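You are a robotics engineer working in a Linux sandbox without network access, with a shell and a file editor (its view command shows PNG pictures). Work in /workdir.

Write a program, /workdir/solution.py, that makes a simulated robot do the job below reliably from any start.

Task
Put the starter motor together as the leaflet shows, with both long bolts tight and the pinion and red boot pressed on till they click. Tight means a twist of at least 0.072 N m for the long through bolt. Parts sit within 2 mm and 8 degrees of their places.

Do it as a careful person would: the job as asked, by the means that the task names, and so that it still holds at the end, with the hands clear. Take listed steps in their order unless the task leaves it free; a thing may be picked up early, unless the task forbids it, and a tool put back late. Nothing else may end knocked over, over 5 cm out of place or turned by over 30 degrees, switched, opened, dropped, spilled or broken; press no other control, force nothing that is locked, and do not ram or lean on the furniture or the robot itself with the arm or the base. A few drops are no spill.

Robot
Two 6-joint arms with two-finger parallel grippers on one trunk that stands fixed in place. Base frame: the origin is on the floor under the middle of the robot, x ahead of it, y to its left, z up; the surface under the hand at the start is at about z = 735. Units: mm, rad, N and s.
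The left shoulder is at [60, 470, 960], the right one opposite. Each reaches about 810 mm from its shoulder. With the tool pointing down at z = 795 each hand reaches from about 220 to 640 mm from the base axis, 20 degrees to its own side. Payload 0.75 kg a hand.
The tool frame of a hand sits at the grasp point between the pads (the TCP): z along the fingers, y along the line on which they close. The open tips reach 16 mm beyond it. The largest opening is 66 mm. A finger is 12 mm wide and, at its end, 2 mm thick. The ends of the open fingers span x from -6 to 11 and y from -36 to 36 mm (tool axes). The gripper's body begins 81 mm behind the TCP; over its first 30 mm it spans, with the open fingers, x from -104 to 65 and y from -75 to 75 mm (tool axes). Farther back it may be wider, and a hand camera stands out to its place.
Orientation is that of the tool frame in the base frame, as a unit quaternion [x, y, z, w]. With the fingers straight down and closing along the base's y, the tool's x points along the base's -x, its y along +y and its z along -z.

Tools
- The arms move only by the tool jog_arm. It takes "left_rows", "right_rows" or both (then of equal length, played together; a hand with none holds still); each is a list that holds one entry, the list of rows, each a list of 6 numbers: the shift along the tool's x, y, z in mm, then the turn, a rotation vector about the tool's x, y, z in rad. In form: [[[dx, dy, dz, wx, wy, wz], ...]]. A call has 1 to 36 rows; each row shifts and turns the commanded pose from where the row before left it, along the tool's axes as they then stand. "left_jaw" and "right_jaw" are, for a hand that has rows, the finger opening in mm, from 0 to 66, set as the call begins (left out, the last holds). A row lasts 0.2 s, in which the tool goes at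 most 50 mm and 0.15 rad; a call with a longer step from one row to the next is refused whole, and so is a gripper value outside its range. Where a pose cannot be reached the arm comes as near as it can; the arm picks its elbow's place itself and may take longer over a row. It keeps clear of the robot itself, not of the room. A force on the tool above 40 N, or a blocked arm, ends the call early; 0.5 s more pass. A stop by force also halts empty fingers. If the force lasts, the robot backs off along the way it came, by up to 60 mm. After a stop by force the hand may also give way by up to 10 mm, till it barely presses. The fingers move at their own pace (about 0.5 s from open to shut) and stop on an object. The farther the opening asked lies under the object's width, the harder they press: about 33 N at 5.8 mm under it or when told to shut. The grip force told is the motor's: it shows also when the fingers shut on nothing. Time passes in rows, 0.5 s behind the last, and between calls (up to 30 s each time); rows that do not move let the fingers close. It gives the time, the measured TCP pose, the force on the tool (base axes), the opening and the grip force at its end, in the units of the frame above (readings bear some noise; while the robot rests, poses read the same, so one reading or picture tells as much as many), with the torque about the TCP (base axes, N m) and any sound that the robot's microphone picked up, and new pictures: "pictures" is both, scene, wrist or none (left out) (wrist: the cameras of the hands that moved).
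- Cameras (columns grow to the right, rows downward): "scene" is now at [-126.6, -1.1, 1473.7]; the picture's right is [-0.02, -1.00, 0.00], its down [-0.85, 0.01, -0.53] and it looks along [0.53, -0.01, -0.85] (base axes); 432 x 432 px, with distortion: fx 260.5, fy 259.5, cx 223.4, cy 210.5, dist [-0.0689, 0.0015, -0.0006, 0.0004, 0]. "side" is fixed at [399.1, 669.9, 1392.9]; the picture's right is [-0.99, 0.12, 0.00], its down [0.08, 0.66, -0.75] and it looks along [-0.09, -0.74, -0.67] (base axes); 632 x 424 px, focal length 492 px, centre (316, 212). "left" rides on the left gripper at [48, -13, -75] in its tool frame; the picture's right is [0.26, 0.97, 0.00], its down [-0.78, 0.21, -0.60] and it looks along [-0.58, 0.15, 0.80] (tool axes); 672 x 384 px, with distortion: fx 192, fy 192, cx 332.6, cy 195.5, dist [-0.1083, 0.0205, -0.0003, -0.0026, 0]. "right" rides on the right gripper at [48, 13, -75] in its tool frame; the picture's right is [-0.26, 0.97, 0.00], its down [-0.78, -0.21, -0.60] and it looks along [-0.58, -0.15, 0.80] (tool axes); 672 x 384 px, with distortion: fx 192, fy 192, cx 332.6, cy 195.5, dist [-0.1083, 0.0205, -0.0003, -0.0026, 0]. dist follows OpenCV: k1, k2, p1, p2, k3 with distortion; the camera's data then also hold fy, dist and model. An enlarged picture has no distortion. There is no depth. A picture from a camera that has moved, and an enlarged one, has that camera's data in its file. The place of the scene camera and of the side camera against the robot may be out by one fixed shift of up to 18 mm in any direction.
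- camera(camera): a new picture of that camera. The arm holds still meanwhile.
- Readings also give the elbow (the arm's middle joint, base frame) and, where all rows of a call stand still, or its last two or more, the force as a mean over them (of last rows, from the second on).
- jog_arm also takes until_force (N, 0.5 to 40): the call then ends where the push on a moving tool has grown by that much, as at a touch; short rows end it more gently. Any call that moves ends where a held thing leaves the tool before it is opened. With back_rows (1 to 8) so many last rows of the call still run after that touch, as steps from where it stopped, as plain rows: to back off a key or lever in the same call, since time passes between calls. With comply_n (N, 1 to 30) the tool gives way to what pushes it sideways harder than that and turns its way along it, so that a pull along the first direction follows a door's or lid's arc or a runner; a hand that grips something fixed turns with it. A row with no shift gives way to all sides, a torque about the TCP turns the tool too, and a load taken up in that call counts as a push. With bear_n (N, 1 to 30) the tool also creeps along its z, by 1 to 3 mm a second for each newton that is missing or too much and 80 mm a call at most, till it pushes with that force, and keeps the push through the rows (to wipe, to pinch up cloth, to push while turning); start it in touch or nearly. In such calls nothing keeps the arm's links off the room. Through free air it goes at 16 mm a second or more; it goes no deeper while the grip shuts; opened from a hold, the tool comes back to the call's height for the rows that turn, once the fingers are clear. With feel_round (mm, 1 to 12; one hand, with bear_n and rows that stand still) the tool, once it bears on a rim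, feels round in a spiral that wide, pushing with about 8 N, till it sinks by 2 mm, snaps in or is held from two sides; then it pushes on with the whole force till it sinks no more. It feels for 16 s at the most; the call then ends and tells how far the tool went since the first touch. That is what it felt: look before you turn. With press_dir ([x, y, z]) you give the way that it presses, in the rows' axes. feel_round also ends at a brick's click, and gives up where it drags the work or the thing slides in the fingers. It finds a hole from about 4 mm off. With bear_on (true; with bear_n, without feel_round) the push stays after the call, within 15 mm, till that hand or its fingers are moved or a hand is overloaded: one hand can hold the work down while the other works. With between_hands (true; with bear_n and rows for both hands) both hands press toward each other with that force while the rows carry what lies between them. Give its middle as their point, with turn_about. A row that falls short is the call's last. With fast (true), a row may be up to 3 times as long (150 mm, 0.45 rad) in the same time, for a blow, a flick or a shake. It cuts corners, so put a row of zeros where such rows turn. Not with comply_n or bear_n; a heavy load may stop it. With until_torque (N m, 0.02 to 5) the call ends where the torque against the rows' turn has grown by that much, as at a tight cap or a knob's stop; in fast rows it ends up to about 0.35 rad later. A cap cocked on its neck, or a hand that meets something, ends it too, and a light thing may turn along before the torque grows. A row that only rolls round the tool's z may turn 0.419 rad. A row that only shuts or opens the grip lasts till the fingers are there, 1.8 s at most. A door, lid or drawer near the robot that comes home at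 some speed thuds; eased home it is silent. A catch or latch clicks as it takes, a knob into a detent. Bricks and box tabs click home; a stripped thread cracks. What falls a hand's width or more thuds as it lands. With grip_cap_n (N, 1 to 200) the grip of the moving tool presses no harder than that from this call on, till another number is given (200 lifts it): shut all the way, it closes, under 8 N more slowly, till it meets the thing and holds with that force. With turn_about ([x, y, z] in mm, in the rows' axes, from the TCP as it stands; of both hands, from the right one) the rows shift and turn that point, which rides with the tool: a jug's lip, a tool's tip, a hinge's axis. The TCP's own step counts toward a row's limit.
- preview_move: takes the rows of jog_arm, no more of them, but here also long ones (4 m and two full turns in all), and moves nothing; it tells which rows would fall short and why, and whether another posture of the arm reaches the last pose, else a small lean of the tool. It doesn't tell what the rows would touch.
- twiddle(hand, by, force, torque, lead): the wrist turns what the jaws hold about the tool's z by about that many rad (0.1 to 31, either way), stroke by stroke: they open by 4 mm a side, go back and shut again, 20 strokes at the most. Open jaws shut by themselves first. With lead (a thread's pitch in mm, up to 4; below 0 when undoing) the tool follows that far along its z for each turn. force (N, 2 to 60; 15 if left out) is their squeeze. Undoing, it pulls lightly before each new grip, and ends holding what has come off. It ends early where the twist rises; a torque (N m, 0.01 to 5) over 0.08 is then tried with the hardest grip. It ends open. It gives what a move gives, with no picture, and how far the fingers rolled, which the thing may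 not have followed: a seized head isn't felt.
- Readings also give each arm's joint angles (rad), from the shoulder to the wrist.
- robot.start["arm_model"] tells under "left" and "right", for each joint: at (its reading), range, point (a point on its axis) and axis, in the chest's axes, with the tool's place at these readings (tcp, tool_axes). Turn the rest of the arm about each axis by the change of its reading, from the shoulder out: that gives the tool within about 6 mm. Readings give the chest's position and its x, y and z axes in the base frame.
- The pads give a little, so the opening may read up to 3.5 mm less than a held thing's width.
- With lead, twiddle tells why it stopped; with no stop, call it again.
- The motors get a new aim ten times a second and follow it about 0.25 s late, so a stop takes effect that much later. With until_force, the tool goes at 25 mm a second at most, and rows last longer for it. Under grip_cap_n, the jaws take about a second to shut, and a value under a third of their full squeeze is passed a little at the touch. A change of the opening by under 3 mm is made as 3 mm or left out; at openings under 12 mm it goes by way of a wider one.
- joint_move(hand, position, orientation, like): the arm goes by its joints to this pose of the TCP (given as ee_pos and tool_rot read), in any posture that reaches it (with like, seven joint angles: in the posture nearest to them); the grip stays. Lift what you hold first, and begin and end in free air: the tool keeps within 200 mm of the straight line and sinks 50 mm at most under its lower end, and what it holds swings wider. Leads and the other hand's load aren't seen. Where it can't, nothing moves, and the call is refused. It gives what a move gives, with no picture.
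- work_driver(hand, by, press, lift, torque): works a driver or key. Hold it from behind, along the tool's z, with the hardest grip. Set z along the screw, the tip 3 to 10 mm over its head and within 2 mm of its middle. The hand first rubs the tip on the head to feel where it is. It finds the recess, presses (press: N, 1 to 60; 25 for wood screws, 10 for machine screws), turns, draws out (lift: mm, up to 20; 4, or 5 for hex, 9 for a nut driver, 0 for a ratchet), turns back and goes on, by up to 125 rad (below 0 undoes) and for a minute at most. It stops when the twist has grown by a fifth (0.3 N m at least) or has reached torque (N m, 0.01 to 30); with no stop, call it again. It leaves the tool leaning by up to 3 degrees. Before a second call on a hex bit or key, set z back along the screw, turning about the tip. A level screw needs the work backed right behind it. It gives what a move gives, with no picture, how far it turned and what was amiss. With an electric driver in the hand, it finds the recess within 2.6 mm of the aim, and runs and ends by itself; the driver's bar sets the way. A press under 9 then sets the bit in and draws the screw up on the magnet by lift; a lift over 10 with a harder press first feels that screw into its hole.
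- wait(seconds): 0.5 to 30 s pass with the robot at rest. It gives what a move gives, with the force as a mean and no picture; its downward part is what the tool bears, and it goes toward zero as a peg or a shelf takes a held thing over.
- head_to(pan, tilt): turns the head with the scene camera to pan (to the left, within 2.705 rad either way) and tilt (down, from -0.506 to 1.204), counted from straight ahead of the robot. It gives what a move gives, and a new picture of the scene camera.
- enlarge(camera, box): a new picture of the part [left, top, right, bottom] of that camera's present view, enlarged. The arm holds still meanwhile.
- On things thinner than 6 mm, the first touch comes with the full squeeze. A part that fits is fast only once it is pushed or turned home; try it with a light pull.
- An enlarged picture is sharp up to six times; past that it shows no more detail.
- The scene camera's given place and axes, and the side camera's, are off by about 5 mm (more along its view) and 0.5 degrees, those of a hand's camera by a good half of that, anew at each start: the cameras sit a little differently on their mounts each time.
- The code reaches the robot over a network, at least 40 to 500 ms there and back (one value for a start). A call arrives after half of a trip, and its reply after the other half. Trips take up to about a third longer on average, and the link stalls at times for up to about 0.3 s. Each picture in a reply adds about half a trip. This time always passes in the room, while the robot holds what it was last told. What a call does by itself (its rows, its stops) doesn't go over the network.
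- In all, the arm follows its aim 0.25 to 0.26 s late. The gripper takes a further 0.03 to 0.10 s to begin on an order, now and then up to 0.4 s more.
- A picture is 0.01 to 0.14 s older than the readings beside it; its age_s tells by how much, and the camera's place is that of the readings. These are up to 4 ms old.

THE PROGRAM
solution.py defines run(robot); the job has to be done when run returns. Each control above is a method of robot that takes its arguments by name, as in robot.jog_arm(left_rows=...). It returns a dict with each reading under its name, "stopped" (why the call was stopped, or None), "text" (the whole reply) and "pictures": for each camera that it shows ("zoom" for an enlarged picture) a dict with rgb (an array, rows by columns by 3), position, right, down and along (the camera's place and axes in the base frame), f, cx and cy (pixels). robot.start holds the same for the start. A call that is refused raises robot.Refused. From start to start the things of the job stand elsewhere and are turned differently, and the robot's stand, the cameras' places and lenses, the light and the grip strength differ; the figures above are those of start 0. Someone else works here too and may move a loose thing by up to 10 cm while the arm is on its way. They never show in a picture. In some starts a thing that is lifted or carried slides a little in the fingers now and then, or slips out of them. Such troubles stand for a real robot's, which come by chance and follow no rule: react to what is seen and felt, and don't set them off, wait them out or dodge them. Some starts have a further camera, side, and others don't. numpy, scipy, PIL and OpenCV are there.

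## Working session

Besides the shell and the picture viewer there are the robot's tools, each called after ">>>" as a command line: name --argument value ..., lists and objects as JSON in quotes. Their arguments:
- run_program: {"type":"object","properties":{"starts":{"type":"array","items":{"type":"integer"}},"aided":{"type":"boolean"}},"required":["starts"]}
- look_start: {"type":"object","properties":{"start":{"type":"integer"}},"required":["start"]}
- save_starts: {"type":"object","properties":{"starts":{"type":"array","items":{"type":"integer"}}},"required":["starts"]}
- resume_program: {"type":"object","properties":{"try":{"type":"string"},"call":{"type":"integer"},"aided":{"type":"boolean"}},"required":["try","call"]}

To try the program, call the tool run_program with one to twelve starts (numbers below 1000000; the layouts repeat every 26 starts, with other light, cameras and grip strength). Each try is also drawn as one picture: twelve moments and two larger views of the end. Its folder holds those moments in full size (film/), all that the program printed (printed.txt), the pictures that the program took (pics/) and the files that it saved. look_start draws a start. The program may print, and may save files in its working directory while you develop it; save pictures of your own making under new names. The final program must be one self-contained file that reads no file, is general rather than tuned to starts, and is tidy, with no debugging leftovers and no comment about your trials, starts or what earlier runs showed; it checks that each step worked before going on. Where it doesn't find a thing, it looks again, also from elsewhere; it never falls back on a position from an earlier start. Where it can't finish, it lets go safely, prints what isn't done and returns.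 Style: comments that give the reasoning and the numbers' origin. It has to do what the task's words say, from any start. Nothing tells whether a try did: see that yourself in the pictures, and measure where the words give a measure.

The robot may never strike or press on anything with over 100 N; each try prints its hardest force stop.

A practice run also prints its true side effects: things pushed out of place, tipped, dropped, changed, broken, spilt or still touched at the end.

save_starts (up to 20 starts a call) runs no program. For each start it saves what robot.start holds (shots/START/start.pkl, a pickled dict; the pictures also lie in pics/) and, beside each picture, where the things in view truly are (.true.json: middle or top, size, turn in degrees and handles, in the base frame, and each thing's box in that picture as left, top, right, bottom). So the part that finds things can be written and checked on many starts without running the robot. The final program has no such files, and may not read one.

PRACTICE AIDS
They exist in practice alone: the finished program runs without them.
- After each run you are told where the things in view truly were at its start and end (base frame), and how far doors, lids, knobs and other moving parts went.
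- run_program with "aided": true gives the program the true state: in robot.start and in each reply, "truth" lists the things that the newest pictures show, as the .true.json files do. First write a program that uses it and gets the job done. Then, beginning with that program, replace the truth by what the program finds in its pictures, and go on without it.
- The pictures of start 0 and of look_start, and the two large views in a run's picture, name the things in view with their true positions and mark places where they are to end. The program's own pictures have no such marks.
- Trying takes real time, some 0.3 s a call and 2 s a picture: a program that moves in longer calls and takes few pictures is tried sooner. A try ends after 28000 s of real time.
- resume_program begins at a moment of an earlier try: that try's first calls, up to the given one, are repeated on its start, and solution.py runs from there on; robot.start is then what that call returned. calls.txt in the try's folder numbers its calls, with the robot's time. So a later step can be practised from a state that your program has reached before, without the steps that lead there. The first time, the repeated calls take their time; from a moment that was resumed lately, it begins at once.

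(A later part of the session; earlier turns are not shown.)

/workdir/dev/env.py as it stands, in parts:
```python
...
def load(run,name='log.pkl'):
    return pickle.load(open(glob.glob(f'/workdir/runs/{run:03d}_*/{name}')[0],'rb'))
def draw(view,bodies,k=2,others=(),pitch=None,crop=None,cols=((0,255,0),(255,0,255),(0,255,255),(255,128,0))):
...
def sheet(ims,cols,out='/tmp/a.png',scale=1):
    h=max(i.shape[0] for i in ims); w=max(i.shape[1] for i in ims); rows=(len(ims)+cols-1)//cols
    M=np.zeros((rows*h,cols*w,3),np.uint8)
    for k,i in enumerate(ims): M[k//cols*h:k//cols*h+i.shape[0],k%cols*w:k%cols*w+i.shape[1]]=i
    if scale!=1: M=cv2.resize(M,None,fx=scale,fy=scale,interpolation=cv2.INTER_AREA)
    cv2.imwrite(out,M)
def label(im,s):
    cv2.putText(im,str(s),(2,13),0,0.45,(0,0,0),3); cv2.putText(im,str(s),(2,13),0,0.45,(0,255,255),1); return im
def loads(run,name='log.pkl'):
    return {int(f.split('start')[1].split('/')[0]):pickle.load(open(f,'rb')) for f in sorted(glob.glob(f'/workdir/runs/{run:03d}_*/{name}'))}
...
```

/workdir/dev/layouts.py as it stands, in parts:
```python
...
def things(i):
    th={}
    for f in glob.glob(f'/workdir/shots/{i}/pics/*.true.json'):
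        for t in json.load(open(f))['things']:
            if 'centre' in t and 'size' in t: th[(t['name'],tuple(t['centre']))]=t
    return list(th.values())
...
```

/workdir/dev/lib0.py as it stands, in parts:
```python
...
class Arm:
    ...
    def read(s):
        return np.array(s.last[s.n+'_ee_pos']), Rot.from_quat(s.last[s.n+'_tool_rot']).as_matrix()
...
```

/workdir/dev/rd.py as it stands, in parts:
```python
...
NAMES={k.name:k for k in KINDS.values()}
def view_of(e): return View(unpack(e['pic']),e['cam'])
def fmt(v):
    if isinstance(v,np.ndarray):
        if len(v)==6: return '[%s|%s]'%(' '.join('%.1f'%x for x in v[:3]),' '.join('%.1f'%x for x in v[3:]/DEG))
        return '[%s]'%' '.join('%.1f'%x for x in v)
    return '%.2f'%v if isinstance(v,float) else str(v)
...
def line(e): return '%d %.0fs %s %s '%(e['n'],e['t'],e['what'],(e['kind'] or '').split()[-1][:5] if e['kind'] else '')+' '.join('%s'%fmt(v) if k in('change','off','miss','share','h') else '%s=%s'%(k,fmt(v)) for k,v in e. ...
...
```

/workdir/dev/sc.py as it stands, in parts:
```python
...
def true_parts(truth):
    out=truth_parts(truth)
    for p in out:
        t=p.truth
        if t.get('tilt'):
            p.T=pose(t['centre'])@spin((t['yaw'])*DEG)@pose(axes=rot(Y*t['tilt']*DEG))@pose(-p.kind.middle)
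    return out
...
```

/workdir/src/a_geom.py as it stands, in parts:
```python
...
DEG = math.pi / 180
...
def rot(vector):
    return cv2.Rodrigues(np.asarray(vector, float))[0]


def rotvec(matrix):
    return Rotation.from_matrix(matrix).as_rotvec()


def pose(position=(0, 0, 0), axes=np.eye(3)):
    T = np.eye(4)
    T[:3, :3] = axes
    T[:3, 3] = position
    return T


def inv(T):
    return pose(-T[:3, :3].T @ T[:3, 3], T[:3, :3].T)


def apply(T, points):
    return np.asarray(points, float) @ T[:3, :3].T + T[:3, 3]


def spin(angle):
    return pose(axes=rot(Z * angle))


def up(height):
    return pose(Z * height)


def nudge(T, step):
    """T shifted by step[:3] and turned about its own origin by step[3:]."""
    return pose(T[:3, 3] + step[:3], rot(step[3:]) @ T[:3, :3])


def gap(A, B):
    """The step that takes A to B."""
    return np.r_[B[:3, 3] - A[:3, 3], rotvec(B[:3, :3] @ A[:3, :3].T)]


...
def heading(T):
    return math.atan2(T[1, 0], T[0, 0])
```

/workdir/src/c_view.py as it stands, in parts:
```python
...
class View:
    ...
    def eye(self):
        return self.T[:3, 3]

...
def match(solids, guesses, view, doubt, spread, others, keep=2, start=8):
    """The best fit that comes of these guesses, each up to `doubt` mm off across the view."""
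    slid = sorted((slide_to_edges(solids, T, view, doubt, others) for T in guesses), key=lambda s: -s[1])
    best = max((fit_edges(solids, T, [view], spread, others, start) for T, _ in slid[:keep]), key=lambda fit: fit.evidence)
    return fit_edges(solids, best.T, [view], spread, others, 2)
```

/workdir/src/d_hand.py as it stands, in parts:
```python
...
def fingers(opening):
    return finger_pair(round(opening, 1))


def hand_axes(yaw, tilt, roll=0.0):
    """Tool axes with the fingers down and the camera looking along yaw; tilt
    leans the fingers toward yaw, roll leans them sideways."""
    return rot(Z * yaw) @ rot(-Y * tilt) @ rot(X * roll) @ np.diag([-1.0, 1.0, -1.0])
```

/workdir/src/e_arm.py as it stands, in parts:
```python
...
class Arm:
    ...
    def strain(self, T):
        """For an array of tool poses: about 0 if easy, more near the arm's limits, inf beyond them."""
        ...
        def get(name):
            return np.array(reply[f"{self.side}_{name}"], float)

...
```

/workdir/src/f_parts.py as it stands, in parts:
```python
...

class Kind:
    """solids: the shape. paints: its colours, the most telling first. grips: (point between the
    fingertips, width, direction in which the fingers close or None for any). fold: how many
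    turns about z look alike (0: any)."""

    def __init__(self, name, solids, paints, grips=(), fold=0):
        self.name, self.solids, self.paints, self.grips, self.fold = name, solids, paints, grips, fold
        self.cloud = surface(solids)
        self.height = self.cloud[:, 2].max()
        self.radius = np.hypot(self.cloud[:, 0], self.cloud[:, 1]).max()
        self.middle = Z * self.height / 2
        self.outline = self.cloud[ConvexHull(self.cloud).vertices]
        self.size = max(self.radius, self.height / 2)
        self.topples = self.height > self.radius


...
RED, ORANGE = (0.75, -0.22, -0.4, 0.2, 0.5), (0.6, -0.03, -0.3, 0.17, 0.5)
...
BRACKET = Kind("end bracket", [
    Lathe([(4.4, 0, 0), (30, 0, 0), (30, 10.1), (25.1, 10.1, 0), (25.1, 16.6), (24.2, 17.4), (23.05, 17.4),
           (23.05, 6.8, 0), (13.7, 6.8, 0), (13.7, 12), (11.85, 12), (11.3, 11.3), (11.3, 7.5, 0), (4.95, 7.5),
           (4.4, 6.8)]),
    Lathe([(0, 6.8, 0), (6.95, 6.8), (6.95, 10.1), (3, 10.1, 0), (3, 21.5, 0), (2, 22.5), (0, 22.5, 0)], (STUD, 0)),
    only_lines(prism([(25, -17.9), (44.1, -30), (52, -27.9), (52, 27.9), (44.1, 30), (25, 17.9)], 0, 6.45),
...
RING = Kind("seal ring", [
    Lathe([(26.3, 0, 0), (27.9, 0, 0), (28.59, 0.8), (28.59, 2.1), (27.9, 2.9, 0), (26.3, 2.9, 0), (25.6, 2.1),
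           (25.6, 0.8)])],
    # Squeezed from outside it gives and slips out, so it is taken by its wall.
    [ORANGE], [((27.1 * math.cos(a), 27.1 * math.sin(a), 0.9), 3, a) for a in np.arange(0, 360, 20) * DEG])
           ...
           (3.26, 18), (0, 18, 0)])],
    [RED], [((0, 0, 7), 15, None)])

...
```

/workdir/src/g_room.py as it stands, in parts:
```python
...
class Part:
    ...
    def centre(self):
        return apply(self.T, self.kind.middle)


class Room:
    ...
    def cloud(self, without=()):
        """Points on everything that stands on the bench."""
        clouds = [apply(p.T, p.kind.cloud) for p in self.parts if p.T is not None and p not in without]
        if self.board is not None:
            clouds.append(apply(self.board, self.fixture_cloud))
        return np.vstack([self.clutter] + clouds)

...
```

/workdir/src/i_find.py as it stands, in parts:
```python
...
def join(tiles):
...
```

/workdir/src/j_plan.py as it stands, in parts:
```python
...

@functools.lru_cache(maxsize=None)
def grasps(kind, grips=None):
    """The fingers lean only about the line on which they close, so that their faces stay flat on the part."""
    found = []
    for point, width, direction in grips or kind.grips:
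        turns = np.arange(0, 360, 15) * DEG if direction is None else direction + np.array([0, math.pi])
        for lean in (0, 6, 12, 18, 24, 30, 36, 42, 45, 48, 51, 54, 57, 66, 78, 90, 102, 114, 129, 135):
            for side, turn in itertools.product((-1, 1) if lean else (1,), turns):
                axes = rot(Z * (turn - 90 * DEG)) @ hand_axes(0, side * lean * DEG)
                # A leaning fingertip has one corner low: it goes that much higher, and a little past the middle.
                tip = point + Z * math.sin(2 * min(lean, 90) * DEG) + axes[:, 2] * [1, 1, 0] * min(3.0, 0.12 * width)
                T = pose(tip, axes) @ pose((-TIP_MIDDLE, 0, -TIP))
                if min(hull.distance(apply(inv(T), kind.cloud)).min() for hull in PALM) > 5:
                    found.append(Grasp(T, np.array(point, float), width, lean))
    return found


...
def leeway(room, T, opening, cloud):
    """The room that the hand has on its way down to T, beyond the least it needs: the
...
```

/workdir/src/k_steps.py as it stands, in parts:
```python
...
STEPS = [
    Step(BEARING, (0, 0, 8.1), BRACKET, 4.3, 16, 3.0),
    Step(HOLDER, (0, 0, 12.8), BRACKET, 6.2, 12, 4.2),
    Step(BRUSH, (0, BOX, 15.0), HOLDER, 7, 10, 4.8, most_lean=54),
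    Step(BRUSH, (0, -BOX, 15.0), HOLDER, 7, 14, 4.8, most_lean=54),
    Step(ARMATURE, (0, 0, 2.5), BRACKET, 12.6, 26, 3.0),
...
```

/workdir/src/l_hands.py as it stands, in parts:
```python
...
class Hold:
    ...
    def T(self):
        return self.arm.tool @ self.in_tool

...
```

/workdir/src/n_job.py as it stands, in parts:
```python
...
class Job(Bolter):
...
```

View /tmp/a.png

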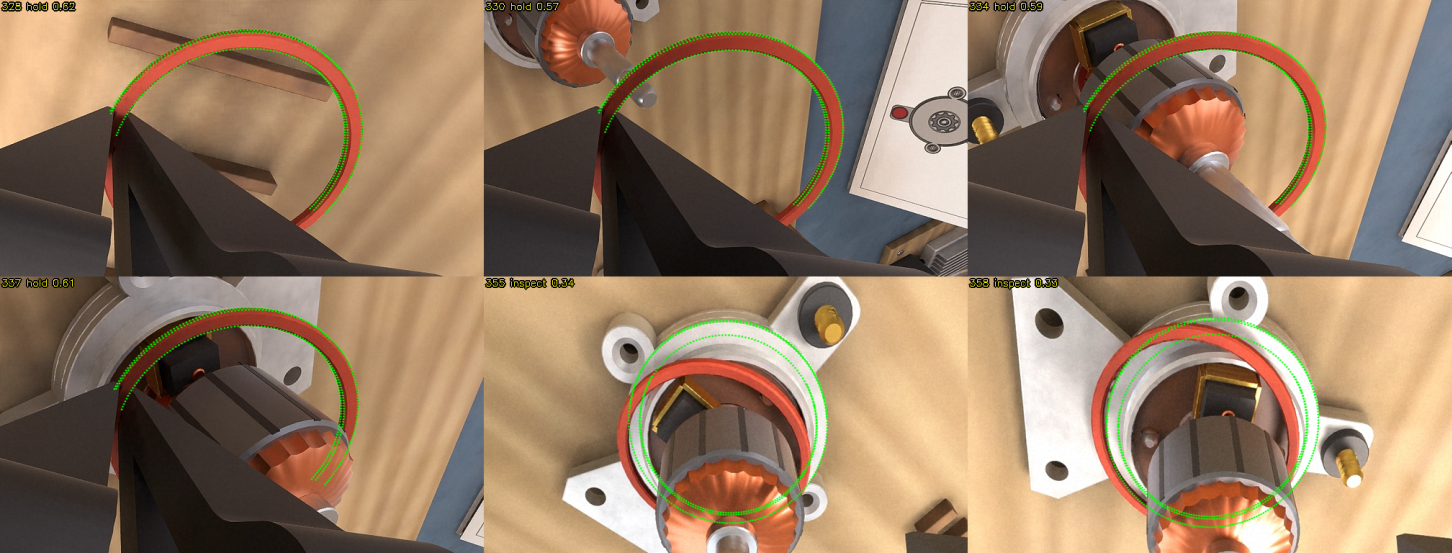

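```bash
cd /workdir; cat > dev/a1.py <<'EOF'
exec(open('/workdir/dev/rd.py').read().split("if __name__")[0])
ims=[]
for f in sorted(glob.glob('/workdir/runs/04[0-7]_*/log.pkl')+glob.glob('/workdir/runs/03*/log.pkl')):
    try: d=pickle.load(open(f,'rb'))
    except Exception: continue
    for e in d['log']:
        if e['tag']=='note' and e['what']=='inspect' and e['kind']=='seal ring' and 'world' in e and 'free' in e:
            v=view_of(e); v.near=[(fingers(2*(abs(e['hand'][0,1])-1.65+1.77)),e['tool'])]
            W=[(n,T) for n,T in e['world']]
            seated=[T for n,T in W if n=='seal ring'][0]
            others=[(NAMES[n].solids,T) for n,T in W if n!='seal ring' and np.linalg.norm((T-seated)[:2,3])<90]
            kind=RING; t=time.time()
            cocked=[nudge(seated,0.14*np.r_[Z*kind.radius,rot(Z*a*DEG)@X]) for a in range(0,360,60)]
            guesses=cocked+[up(h)@seated for h in (0,4.8,8.2)]
            free=match(kind.solids,guesses,v,12,[3,3,2,.06,.06,.06],others,4,5.5)
            print(f[14:26],e['n'],'home %.2f'%e['share'],fmt(e['off']),'free',fmt(gap(seated,free.T)),'%.2f'%free.share,'%.1fs'%(time.time()-t))
            ims.append(label(draw(v,[(kind.solids,free.T)],1,others=others),f[14:26]+' %d'%e['n']))
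sheet(ims[-16:],4,scale=.55)
EOF
rm -f /tmp/a.png; python3 dev/a1.py
```

```text
047_start16/ 244 home 0.69 [-0.2 -0.4 0.2|-0.9 -1.0 0.1] free [-0.1 -0.5 -0.0|-1.9 -2.0 0.0] 0.70 0.5s
047_start26/ 355 home 0.34 [-1.8 -1.2 1.5|1.4 0.7 0.2] free [5.4 -0.8 4.6|0.7 12.9 0.1] 0.62 0.5s
047_start26/ 358 home 0.33 [0.9 -3.3 4.6|1.1 -1.4 0.1] free [5.6 -0.8 4.6|0.9 12.7 -1.0] 0.61 0.5s
047_start27/ 273 home 0.72 [-0.2 0.4 -0.1|0.9 -1.7 -0.1] free [-0.1 0.5 -0.1|1.4 -2.4 -0.0] 0.73 0.4s
047_start29/ 280 home 0.35 [-1.8 -0.8 0.7|2.5 0.1 -0.0] free [1.6 -1.9 4.6|6.1 6.0 -0.5] 0.57 0.5s
047_start29/ 283 home 0.35 [-0.6 -0.0 0.5|-0.4 -0.8 -0.0] free [1.8 -1.6 3.8|8.1 6.0 -0.3] 0.66 0.5s
047_start29/ 294 home 0.65 [-0.0 -0.1 0.3|0.4 -0.1 -0.0] free [-0.0 -0.1 0.3|0.4 -0.1 -0.0] 0.65 0.5s
047_start32/ 333 home 0.71 [0.1 -0.2 -0.3|-1.1 -1.7 0.1] free [0.2 -0.2 -0.4|-1.6 -2.4 0.0] 0.72 0.4s
047_start39/ 305 home 0.62 [0.3 -0.1 3.2|0.8 4.7 -0.2] free [0.2 -0.2 3.4|0.7 5.4 0.3] 0.63 0.5s
047_start39/ 308 home 0.64 [0.4 -0.1 2.9|2.2 4.1 -0.2] free [0.3 -0.3 4.4|4.1 6.8 -0.5] 0.63 0.5s
047_start39/ 323 home 0.66 [0.2 0.4 0.5|0.0 -0.1 0.1] free [0.2 0.4 0.4|0.0 -0.1 0.2] 0.66 0.5s
```

View /tmp/a.png

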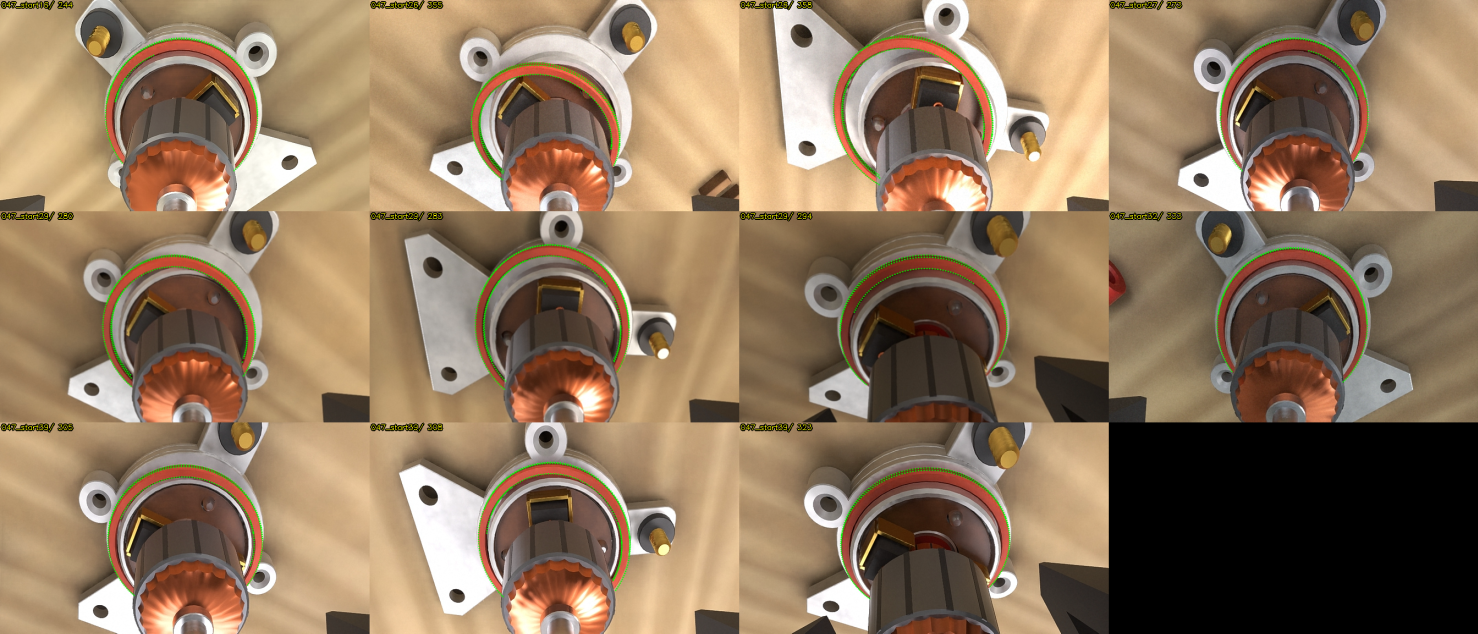

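```bash
cd /workdir; cat > dev/a2.py <<'EOF'
exec(open('/workdir/dev/rd.py').read().split("if __name__")[0])
ims=[]
for s,d in loads(47).items():
    print('==',s)
    for e in d['log']:
        if e['tag']=='note' and e['kind']=='seal ring':
            if e['what'] in('locate','pregrasp'): print(' ',e['n'],e['what'],fmt(e['T'][:3,3]),fmt(rotvec(e['T'][:3,:3]@spin(-heading(e['T']))[:3,:3])/DEG),'%.2f'%e['share'])
            elif e['what']=='hold':
                it=inv(e['tool'])@e['T']; tip=apply(inv(it),[3.5,0,16])
                print(' ',e['n'],'hold tip in ring r=%.1f z=%.1f'%(np.hypot(*tip[:2]),tip[2]),fmt(e['change']),'%.2f'%e['share'])
            elif e['what'] in('grasp','settled','plan','shut'): print(' ',line(e))
EOF
python3 dev/a2.py
```

```text
== 16
  213 locate [291.4 279.3 752.0] [-0.2 -0.1 -0.0] 0.65
  213 412s plan ring cost=1.40 arm=left lean=0
  215 pregrasp [291.2 279.3 751.8] [-1.6 0.3 0.0] 0.65
  220 426s grasp ring [-0.1 -0.3 -0.4]
  222 429s shut ring width=2.60
  224 hold tip in ring r=26.7 z=0.2 [-0.6 0.4 -0.7|0.4 0.9 -0.1] 0.63
  226 hold tip in ring r=26.7 z=0.1 [0.0 0.0 0.0|-0.1 0.2 -0.1] 0.59
  230 hold tip in ring r=26.7 z=0.0 [-0.0 -0.0 0.0|-0.2 0.0 -0.0] 0.61
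  233 hold tip in ring r=26.7 z=-1.4 [-0.1 0.0 -1.2|-0.6 -4.9 -0.1] 0.64
  235 454s settled ring [0.2 0.3 0.3] 9.20
== 26
  317 locate [350.3 230.4 753.1] [0.1 0.1 -0.0] 0.69
  317 519s plan ring cost=1.13 arm=left lean=0
  319 pregrasp [350.2 230.1 752.9] [0.2 -0.0 0.0] 0.66
  324 530s grasp ring [-0.0 0.8 -0.2]
  326 532s shut ring width=2.50
  328 hold tip in ring r=25.8 z=-2.6 [0.8 -1.3 -3.1|0.8 -0.7 -0.1] 0.62
  330 hold tip in ring r=25.5 z=-3.3 [0.1 -0.3 -0.5|0.4 -0.2 0.1] 0.57
  334 hold tip in ring r=25.5 z=-3.3 [0.0 -0.0 0.1|0.2 0.1 0.1] 0.59
  337 hold tip in ring r=25.1 z=-4.9 [0.1 -0.3 -1.4|0.7 -2.2 -0.0] 0.61
  345 561s settled ring [0.2 0.3 -0.1] 13.20
== 27
  232 locate [315.0 123.6 753.0] [-0.0 -0.2 -0.0] 0.65
  232 415s plan ring cost=5.74 arm=left lean=24
  234 pregrasp [315.0 123.2 752.7] [0.5 -1.1 0.0] 0.65
  240 429s grasp ring [0.3 0.2 0.1]
  242 431s shut ring width=1.70
  245 hold tip in ring r=26.7 z=5.0 [-3.2 0.3 -1.3|7.3 12.1 3.3] 0.66
  248 hold tip in ring r=26.7 z=5.0 [-0.0 -0.0 0.5|-0.8 1.3 -0.1] 0.59
  252 hold tip in ring r=26.6 z=5.6 [-0.1 0.0 0.4|0.4 -1.0 0.2] 0.61
  255 hold tip in ring r=26.7 z=6.0 [-0.2 -0.1 1.0|-1.0 2.0 -0.1] 0.64
  263 466s settled ring [0.0 0.4 -0.6] 8.70
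== 29
  240 locate [289.0 174.7 752.1] [-0.0 0.0 0.0] 0.65
  240 473s plan ring cost=1.63 arm=left lean=6
  242 pregrasp [289.1 174.4 752.5] [-0.1 0.2 0.0] 0.65
  246 485s grasp ring [-0.5 0.1 0.0]
  248 487s shut ring width=2.70
  250 hold tip in ring r=26.1 z=-1.5 [-0.5 -1.0 -3.1|-0.3 -0.3 -0.1] 0.57
  252 hold tip in ring r=26.2 z=-1.3 [0.0 0.0 0.1|-0.2 0.1 0.1] 0.55
  256 hold tip in ring r=26.2 z=-1.3 [0.0 0.0 0.1|0.0 0.1 0.1] 0.58
  259 hold tip in ring r=26.2 z=-1.3 [-0.0 0.0 -0.1|-0.1 -0.7 0.1] 0.59
  270 524s settled ring [-0.8 -0.8 1.2] 9.70
== 32
  293 locate [396.9 256.3 751.8] [-0.1 0.1 0.0] 0.64
  293 542s plan ring cost=1.29 arm=left lean=0
  295 pregrasp [396.3 256.2 751.7] [-0.1 0.1 0.0] 0.63
  301 556s grasp ring [0.9 0.2 0.1]
  303 559s shut ring width=2.30
  305 hold tip in ring r=25.9 z=-2.4 [-0.1 -1.1 -2.7|1.8 -0.6 -0.1] 0.62
  307 hold tip in ring r=25.9 z=-2.3 [0.0 -0.0 0.0|-0.1 0.2 -0.1] 0.58
  311 hold tip in ring r=25.9 z=-2.3 [-0.0 -0.0 0.0|0.1 -0.1 0.1] 0.60
  314 hold tip in ring r=25.8 z=-3.2 [-0.0 -0.0 -0.8|0.2 -2.4 -0.3] 0.62
  324 594s settled ring [0.2 0.5 -0.1] 11.20
== 39
  266 locate [415.6 133.7 752.1] [-0.2 0.2 0.0] 0.65
  266 474s plan ring cost=15.21 arm=left lean=30
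  268 pregrasp [415.7 133.3 752.6] [0.1 0.3 -0.0] 0.52
  272 486s grasp ring [-0.5 0.3 -0.4]
  274 488s shut ring width=2.10
  277 hold tip in ring r=28.1 z=1.3 [0.0 1.0 -2.3|-2.6 -1.8 3.0] 0.38
  281 hold tip in ring r=26.1 z=-0.3 [1.2 -2.2 -2.1|0.3 1.0 -0.7] 0.39
  285 hold tip in ring r=26.6 z=0.1 [-0.1 0.5 0.3|-0.2 1.0 0.4] 0.44
  288 hold tip in ring r=26.6 z=0.0 [-0.1 0.0 -0.1|-0.1 -0.3 0.2] 0.45
  295 522s settled ring [0.5 -0.1 -0.1] 10.20
```

```bash
cd /workdir; cat dev/pl.py; cat dev/layouts.py; time python3 dev/pl.py 7 8 18 9 24
```

```text
exec(open('/workdir/dev/sc.py').read())
from layouts import things
class Rb: pass
for s in map(int,sys.argv[1:]):
    r=Rb(); r.start=pickle.load(open(f'shots/{s}/start.pkl','rb')); job=Job(r); room=job.room
    P=true_parts(things(s)); room.parts=P; job.bracket=[p for p in P if p.kind is BRACKET][0]; job.bracket.in_motor=np.eye(4); room.board=job.bracket.T@pose([-27,0,0])
    room.clutter=apply(room.board,box(-122,-88,-165,-48,0,33).cloud(5))
    out=[]; t0=time.time()
    for st in STEPS:
        c=[p for p in P if p.kind is st.kind and p.in_motor is None]
        if not c: continue
        p=max(c,key=lambda p:p.centre[1]); tg=look_alikes(st.kind,job.course(st,st.release))
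        pl=plan_move(room,job.arms,p,p.T,tg,st.clear+9,st.most_lean,st.cant); tag=''
        f=lambda pl:'NONE' if not pl else '%s%d/%.0f'%(pl.arm.side[0],pl.grasp.lean,pl.cost)
        if not pl or pl.cost>AWKWARD: tag='*'+f(plan_detour(room,job.arms,p,tg,st.clear+9,st.most_lean,st.cant))
        if tag or pl.cost>12: out.append(st.kind.name.split()[-1][:3]+':'+f(pl)+tag)
        p.in_motor=pose(st.seat); p.T=job.bracket.T@p.in_motor
    print(s,*out,'%.0fs'%(time.time()-t0),flush=True)
import pickle, numpy as np, cv2, json, glob
def things(i):
    th={}
    for f in glob.glob(f'/workdir/shots/{i}/pics/*.true.json'):
        for t in json.load(open(f))['things']:
            if 'centre' in t and 'size' in t: th[(t['name'],tuple(t['centre']))]=t
    return list(th.values())
if __name__=='__main__':
  S=0.42
  tiles=[]
  for i in range(26):
    im=np.full((int(520*S),int(900*S),3),255,np.uint8)
    def px(p): return (int((450-p[1])*S),int((680-p[0])*S))
    for t in sorted(things(i),key=lambda t:-t['size'][0]*t['size'][1]):
        c=np.array(t['centre'][:2]); a=np.radians(t.get('yaw',0)); sx,sy,sz=t['size']
        if t.get('tilt',0)>60: sx=sz
        R=np.array([[np.cos(a),-np.sin(a)],[np.sin(a),np.cos(a)]])
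        pts=np.array([px(c+R@[x*sx/2,y*sy/2]) for x,y in((1,1),(1,-1),(-1,-1),(-1,1))])
        n=t['name']
        col={'boot':(0,0,255),'pinion':(255,0,0),'armature':(0,128,255),'housing':(0,0,0),'cover':(0,160,0),'brush':(200,0,200)}.get(n.split()[-1],(150,150,150))
        if col==(150,150,150): cv2.polylines(im,[pts],True,col,1)
        else: cv2.fillPoly(im,[pts],col)
        if t.get('tilt',0) not in (0,) and 'boot' not in n: cv2.putText(im,str(t.get('tilt')),px(c+[-25,0]),0,0.35,(0,0,255))
    for sy in (470,-470): cv2.circle(im,px([60,sy]),int(600*S),(200,220,200),1)
    cv2.putText(im,str(i),(2,14),0,0.5,(0,0,0)); cv2.rectangle(im,(0,0),im.shape[1::-1],(0,0,0))
    tiles.append(im)
  tiles+= [tiles[0]*0]*2
  cv2.imwrite('/tmp/a.png',np.vstack([np.hstack(tiles[k:k+4]) for k in range(0,28,4)]))
7 boo:NONE*NONE 16s
8 bru:NONE*l102/15 bru:r42/14 arm:l48/12 boo:NONE*NONE 8s
18 boo:NONE*NONE 8s
9 bru:NONE*NONE pin:l0/24 boo:NONE*r102/15 24s
24 bru:NONE*NONE boo:NONE*r102/40 37s
real	1m34.141s
user	1m34.100s
sys	0m0.132s
```

```bash
cd /workdir; cat > dev/p2.py <<'EOF'
exec(open('/workdir/dev/sc.py').read())
from layouts import things
class Rb: pass
for s,name in ((7,'boot'),(8,'boot'),(18,'boot'),(9,'brush'),(24,'brush'),(24,'boot')):
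    r=Rb(); r.start=pickle.load(open(f'shots/{s}/start.pkl','rb')); job=Job(r); room=job.room
    P=true_parts(things(s)); room.parts=P; job.bracket=[p for p in P if p.kind is BRACKET][0]; room.board=job.bracket.T@pose([-27,0,0])
    for p in P:
        if p.kind.name==name:
            near=sorted((np.linalg.norm((q.centre-p.centre)[:2]),q.kind.name) for q in P if q is not p)[:2]
            print(s,name,p.truth['centre'],'yaw',p.truth['yaw'],'tilt',p.truth.get('tilt'),'board',apply(inv(room.board),p.centre).round(),'dist',[round(np.linalg.norm((p.centre-a.shoulder)[:2])) for a in job.arms],[(round(a),b) for a,b in near],'motor',job.bracket.T[:2,3],round(heading(job.bracket.T)/DEG))
EOF
python3 dev/p2.py; rm -f /tmp/a.png; python3 dev/layouts.py
```

```text
7 boot [493.0, -38.0, 742.0] yaw -94.0 tilt 90 board [158.  -8.  -3.] dist [667, 612] [(97, 'pinion'), (105, 'brush')] motor [362. -30.] 0
8 boot [577.0, 9.0, 742.0] yaw -6.0 tilt 90 board [161.  -9.  -3.] dist [693, 705] [(61, 'brush'), (101, 'pinion')] motor [443.  16.] 1
18 boot [561.0, 35.0, 742.0] yaw -98.0 tilt 90 board [176. -35.  -3.] dist [663, 711] [(83, 'nose cover'), (153, 'end bracket')] motor [412.  70.] 0
9 brush [548.0, 82.0, 741.0] yaw -4.0 tilt 0 board [163.  62.  -4.] dist [623, 737] [(61, 'housing'), (112, 'pinion')] motor [412.  20.] 0
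24 brush [404.0, -59.0, 751.0] yaw -33.0 tilt 0 board [83. 71.  6.] dist [631, 536] [(44, 'pinion'), (53, 'brush')] motor [ 347. -129.] -1
24 brush [405.0, -6.0, 751.0] yaw -160.0 tilt 0 board [ 83. 124.   6.] dist [588, 578] [(53, 'brush'), (70, 'armature')] motor [ 347. -129.] -1
24 boot [515.0, -110.0, 742.0] yaw 61.0 tilt 90 board [195.  22.  -3.] dist [737, 580] [(122, 'brush'), (151, 'brush')] motor [ 347. -129.] -1
```

View /tmp/a.png

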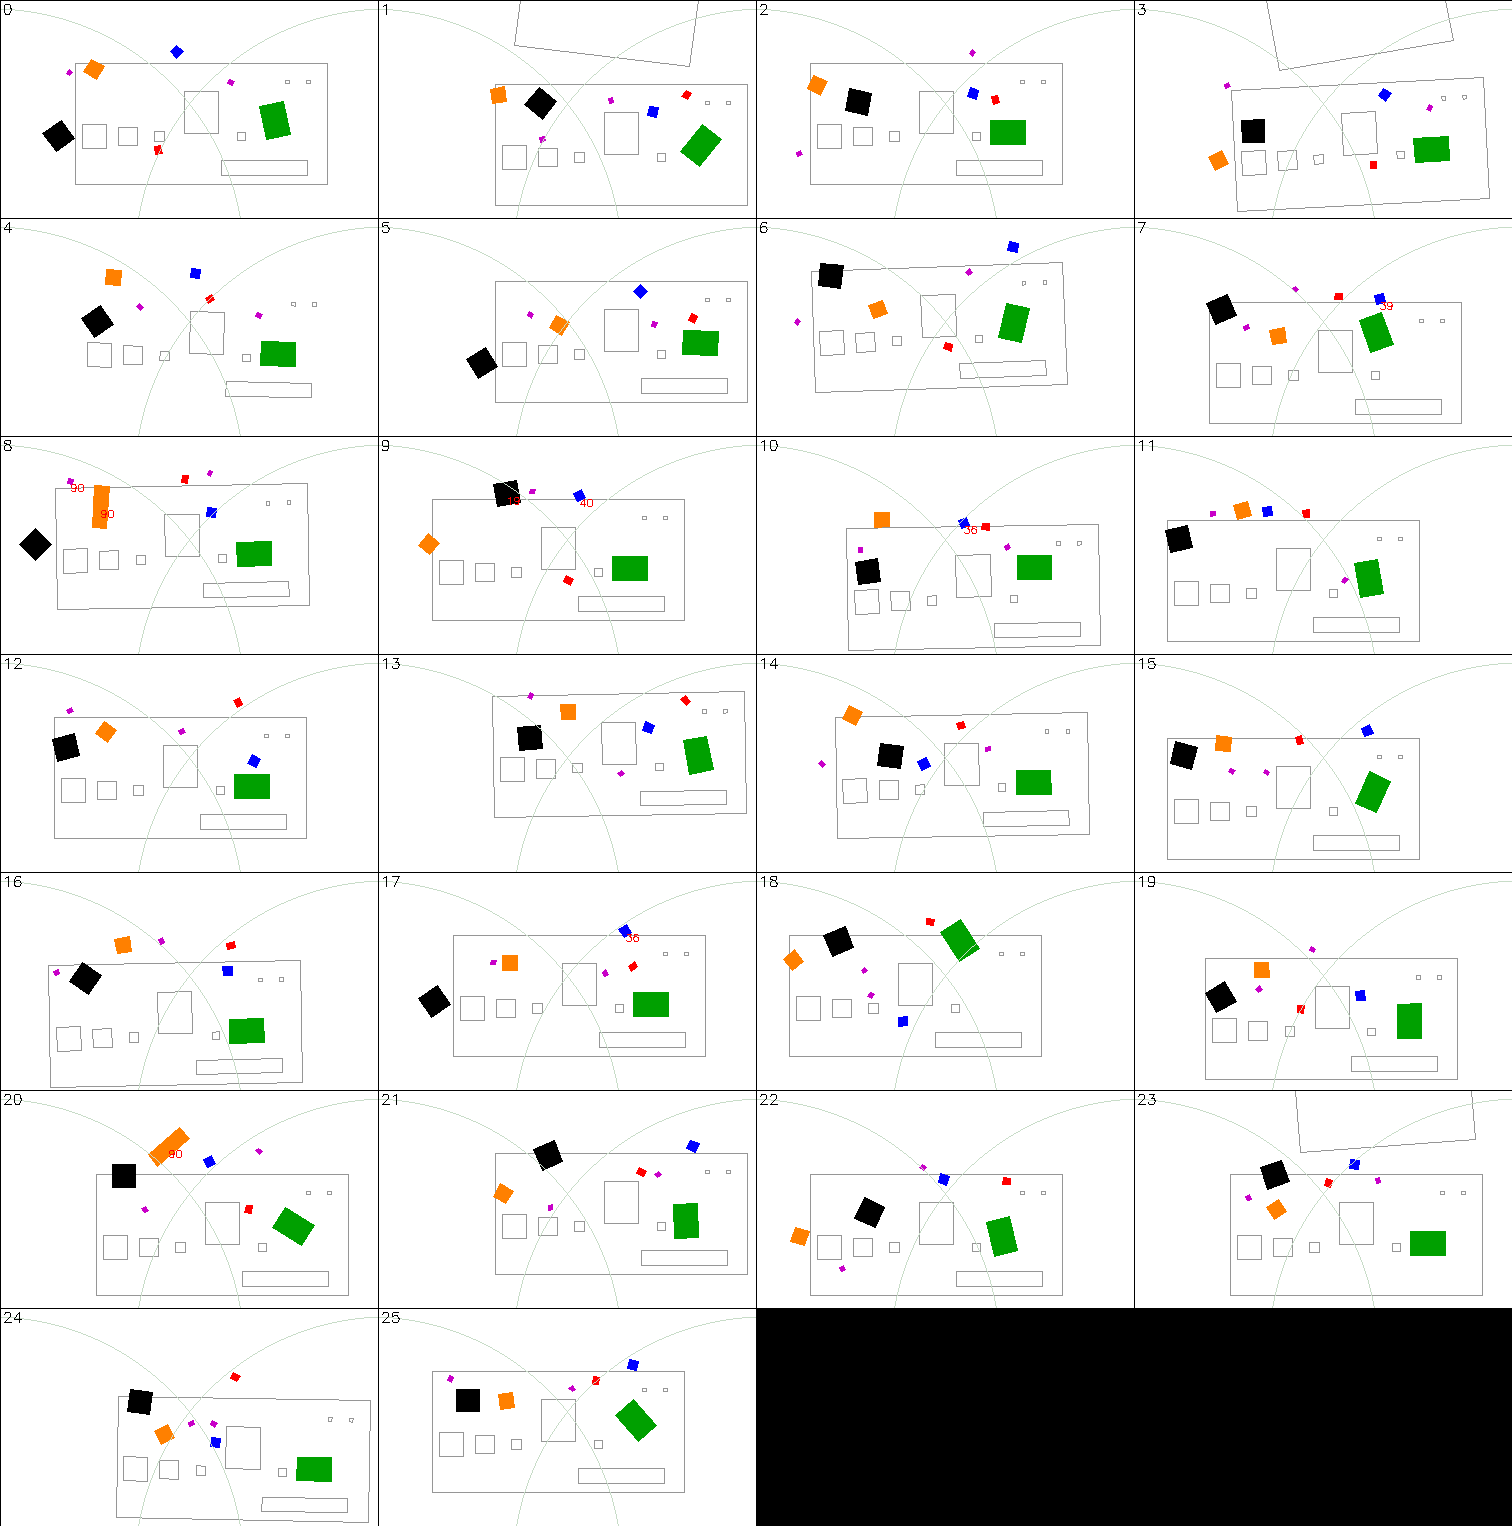

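```bash
cd /workdir; cp -r src bak/src_6; python3 - <<'EOF'
import re
def sub(f,a,b,n=1):
    s=open(f).read(); assert s.count(a)>=1,(f,a); open(f,'w').write(s.replace(a,b) if n==0 else s.replace(a,b,n))
sub('src/f_parts.py','''class Kind:
    """solids: the shape. paints: its colours, the most telling first. grips: (point between the
    fingertips, width, direction in which the fingers close or None for any). fold: how many
    turns about z look alike (0: any)."""
''','''ENDS = "ends"


class Kind:
    """solids: the shape. paints: its colours, the most telling first. grips: (point between the
    fingertips, width, direction in which the fingers close: an angle about z, None for any, or
    ENDS for along z). fold: how many turns about z look alike (0: any)."""
''')
sub('src/f_parts.py','[RED], [((0, 0, 7), 15, None)])','[RED], [((0, 0, 7), 15, None), ((0, 0, 9), 18, ENDS)])')
sub('src/j_plan.py','''    for point, width, direction in grips or kind.grips:
        turns = np.arange(0, 360, 15) * DEG if direction is None else direction + np.array([0, math.pi])
        for lean in (0, 6, 12, 18, 24, 30, 36, 42, 45, 48, 51, 54, 57, 66, 78, 90, 102, 114, 129, 135):
            for side, turn in itertools.product((-1, 1) if lean else (1,), turns):
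                axes = rot(Z * (turn - 90 * DEG)) @ hand_axes(0, side * lean * DEG)
''','''    for point, width, direction in grips or kind.grips:
        turns = np.arange(0, 360, 15) * DEG if direction in (None, ENDS) else direction + np.array([0, math.pi])
        for lean in (90,) if direction is ENDS else LEANS:
            for side, turn in itertools.product((-1, 1) if lean else (1,), turns):
                axes = hand_axes(0, 0, side * 90 * DEG) if direction is ENDS else hand_axes(0, side * lean * DEG)
                axes = rot(Z * (turn - 90 * DEG)) @ axes
''')
sub('src/j_plan.py','''@functools.lru_cache(maxsize=None)
def grasps(''','''LEANS = 0, 6, 12, 18, 24, 30, 36, 42, 45, 48, 51, 54, 57, 66, 78, 90, 102, 114, 123, 129, 135, 141


@functools.lru_cache(maxsize=None)
def grasps(''')
EOF
cat > dev/p3.py <<'EOF'
"""why no pick? p3.py layout name [early]"""
exec(open('/workdir/dev/sc.py').read())
from layouts import things
class Rb: pass
for s,name in ((7,'boot'),(8,'boot'),(18,'boot'),(9,'brush'),(24,'brush'),(24,'boot')):
  for tall in ((0,1) if name=='boot' else (0,)):
    r=Rb(); r.start=pickle.load(open(f'shots/{s}/start.pkl','rb')); job=Job(r); room=job.room
    P=true_parts(things(s)); room.parts=P; job.bracket=[p for p in P if p.kind is BRACKET][0]; job.bracket.in_motor=np.eye(4); room.board=job.bracket.T@pose([-27,0,0])
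    if tall:
        for st in STEPS[:-1]:
            c=[p for p in P if p.kind is st.kind and p.in_motor is None]
            if c: p=c[0]; p.in_motor=pose(st.seat); p.T=job.bracket.T@p.in_motor
    for p in P:
        if p.kind.name==name:
            G=grasps(p.kind); picks=p.T@np.array([g.T for g in G]); cloud=room.cloud([p]); out=[]
            for a in job.arms:
                st=a.strain(picks)+a.strain(up(30)@picks)
                for i in np.nonzero(np.isfinite(st))[0]:
                    if picks[i][2,2]>-.4: continue
                    out.append((leeway(room,picks[i],G[i].opening,cloud),leeway(room,picks[i],G[i].width+5,cloud),st[i],a.side[0],G[i].lean,G[i].width,math.acos(-picks[i][2,2])/DEG))
            out.sort(key=lambda o:-max(o[:2]))
            print(s,name,'tall' if tall else 'low',p.centre.round(),len(out),' '.join('[%.1f %.1f st%.0f %s l%d w%.0f t%.0f]'%o for o in out[:4]))
EOF
python3 dev/p3.py
```

```text
7 boot low [493. -38. 742.] 119 [2.8 2.8 st12 r l90 w18 t15] [2.8 2.8 st12 r l90 w18 t15] [1.8 1.8 st4 r l90 w18 t30] [-1.2 1.2 st12 r l90 w15 t15]
7 boot tall [493. -38. 742.] 119 [2.8 2.8 st12 r l90 w18 t15] [-1.5 0.5 st10 l l135 w15 t45] [-2.0 0.4 st13 l l129 w15 t39] [-2.1 0.4 st17 l l123 w15 t33]
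8 boot low [577.   9. 742.] 45 [-1.0 -0.4 st19 l l114 w15 t28] [-1.0 -0.4 st17 l l114 w15 t28] [-0.6 -0.6 st16 l l129 w15 t39] [-1.6 -0.9 st9 l l123 w15 t36]
8 boot tall [577.   9. 742.] 45 [-4.1 -2.8 st8 l l114 w15 t38] [-5.8 -4.0 st13 l l102 w15 t46] [-5.8 -4.0 st10 r l102 w15 t46] [-5.8 -5.8 st10 r l114 w15 t38]
18 boot low [561.  35. 742.] 63 [1.8 1.8 st12 l l90 w18 t30] [1.2 1.2 st20 l l141 w15 t51] [-0.2 0.5 st18 l l102 w15 t19] [-0.2 0.5 st18 l l102 w15 t19]
18 boot tall [561.  35. 742.] 63 [1.8 1.8 st12 l l90 w18 t30] [1.2 1.2 st20 l l141 w15 t51] [-0.2 0.5 st18 l l102 w15 t19] [-0.2 0.5 st18 l l102 w15 t19]
9 brush low [548.  82. 741.] 40 [-4.4 -2.4 st4 l l48 w12 t48] [-5.0 -2.9 st3 l l45 w12 t45] [-5.4 -3.2 st3 l l42 w12 t42] [-5.9 -3.8 st3 l l36 w12 t36]
24 brush low [404. -59. 751.] 93 [7.1 7.1 st1 r l0 w12 t0] [7.1 7.1 st2 r l0 w12 t0] [7.1 7.1 st1 r l0 w10 t0] [6.8 6.8 st2 r l6 w12 t6]
24 brush low [405.  -6. 751.] 89 [-2.2 -2.4 st10 l l45 w12 t45] [-2.2 -2.4 st5 r l45 w12 t45] [-2.2 -2.4 st10 l l42 w12 t42] [-2.2 -2.4 st4 r l42 w12 t42]
24 boot low [ 515. -110.  742.] 85 [4.4 4.4 st17 r l90 w15 t0] [4.4 4.4 st12 r l90 w15 t0] [4.0 4.0 st13 r l90 w18 t0] [4.0 4.0 st13 r l90 w18 t0]
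24 boot tall [ 515. -110.  742.] 85 [4.4 4.4 st17 r l90 w15 t0] [4.4 4.4 st12 r l90 w15 t0] [4.0 4.0 st13 r l90 w18 t0] [4.0 4.0 st13 r l90 w18 t0]
```

```bash
cd /workdir; ls shots/24/pics shots/9/pics; python3 - <<'EOF'
import cv2,glob,json,numpy as np
ims=[]
for s in (24,9,8):
    f=glob.glob(f'/workdir/shots/{s}/pics/*left.png')[0]; ims.append(cv2.imread(f))
    f=glob.glob(f'/workdir/shots/{s}/pics/*scene.png')[0]; im=cv2.imread(f)[120:300,70:385]; ims.append(cv2.resize(im,(672,384),interpolation=cv2.INTER_CUBIC))
cv2.imwrite('/tmp/a.png',np.vstack([np.hstack(ims[k:k+2]) for k in (0,2,4)]))
EOF
```

```text
shots/24/pics:
000_left.json
000_left.png
000_left.true.json
000_right.json
000_right.png
000_right.true.json
000_scene.json
000_scene.png
000_scene.true.json
000_side.json
000_side.png
000_side.true.json

shots/9/pics:
000_left.json
000_left.png
000_left.true.json
000_right.json
000_right.png
000_right.true.json
000_scene.json
000_scene.png
000_scene.true.json
000_side.json
000_side.png
000_side.true.json
```

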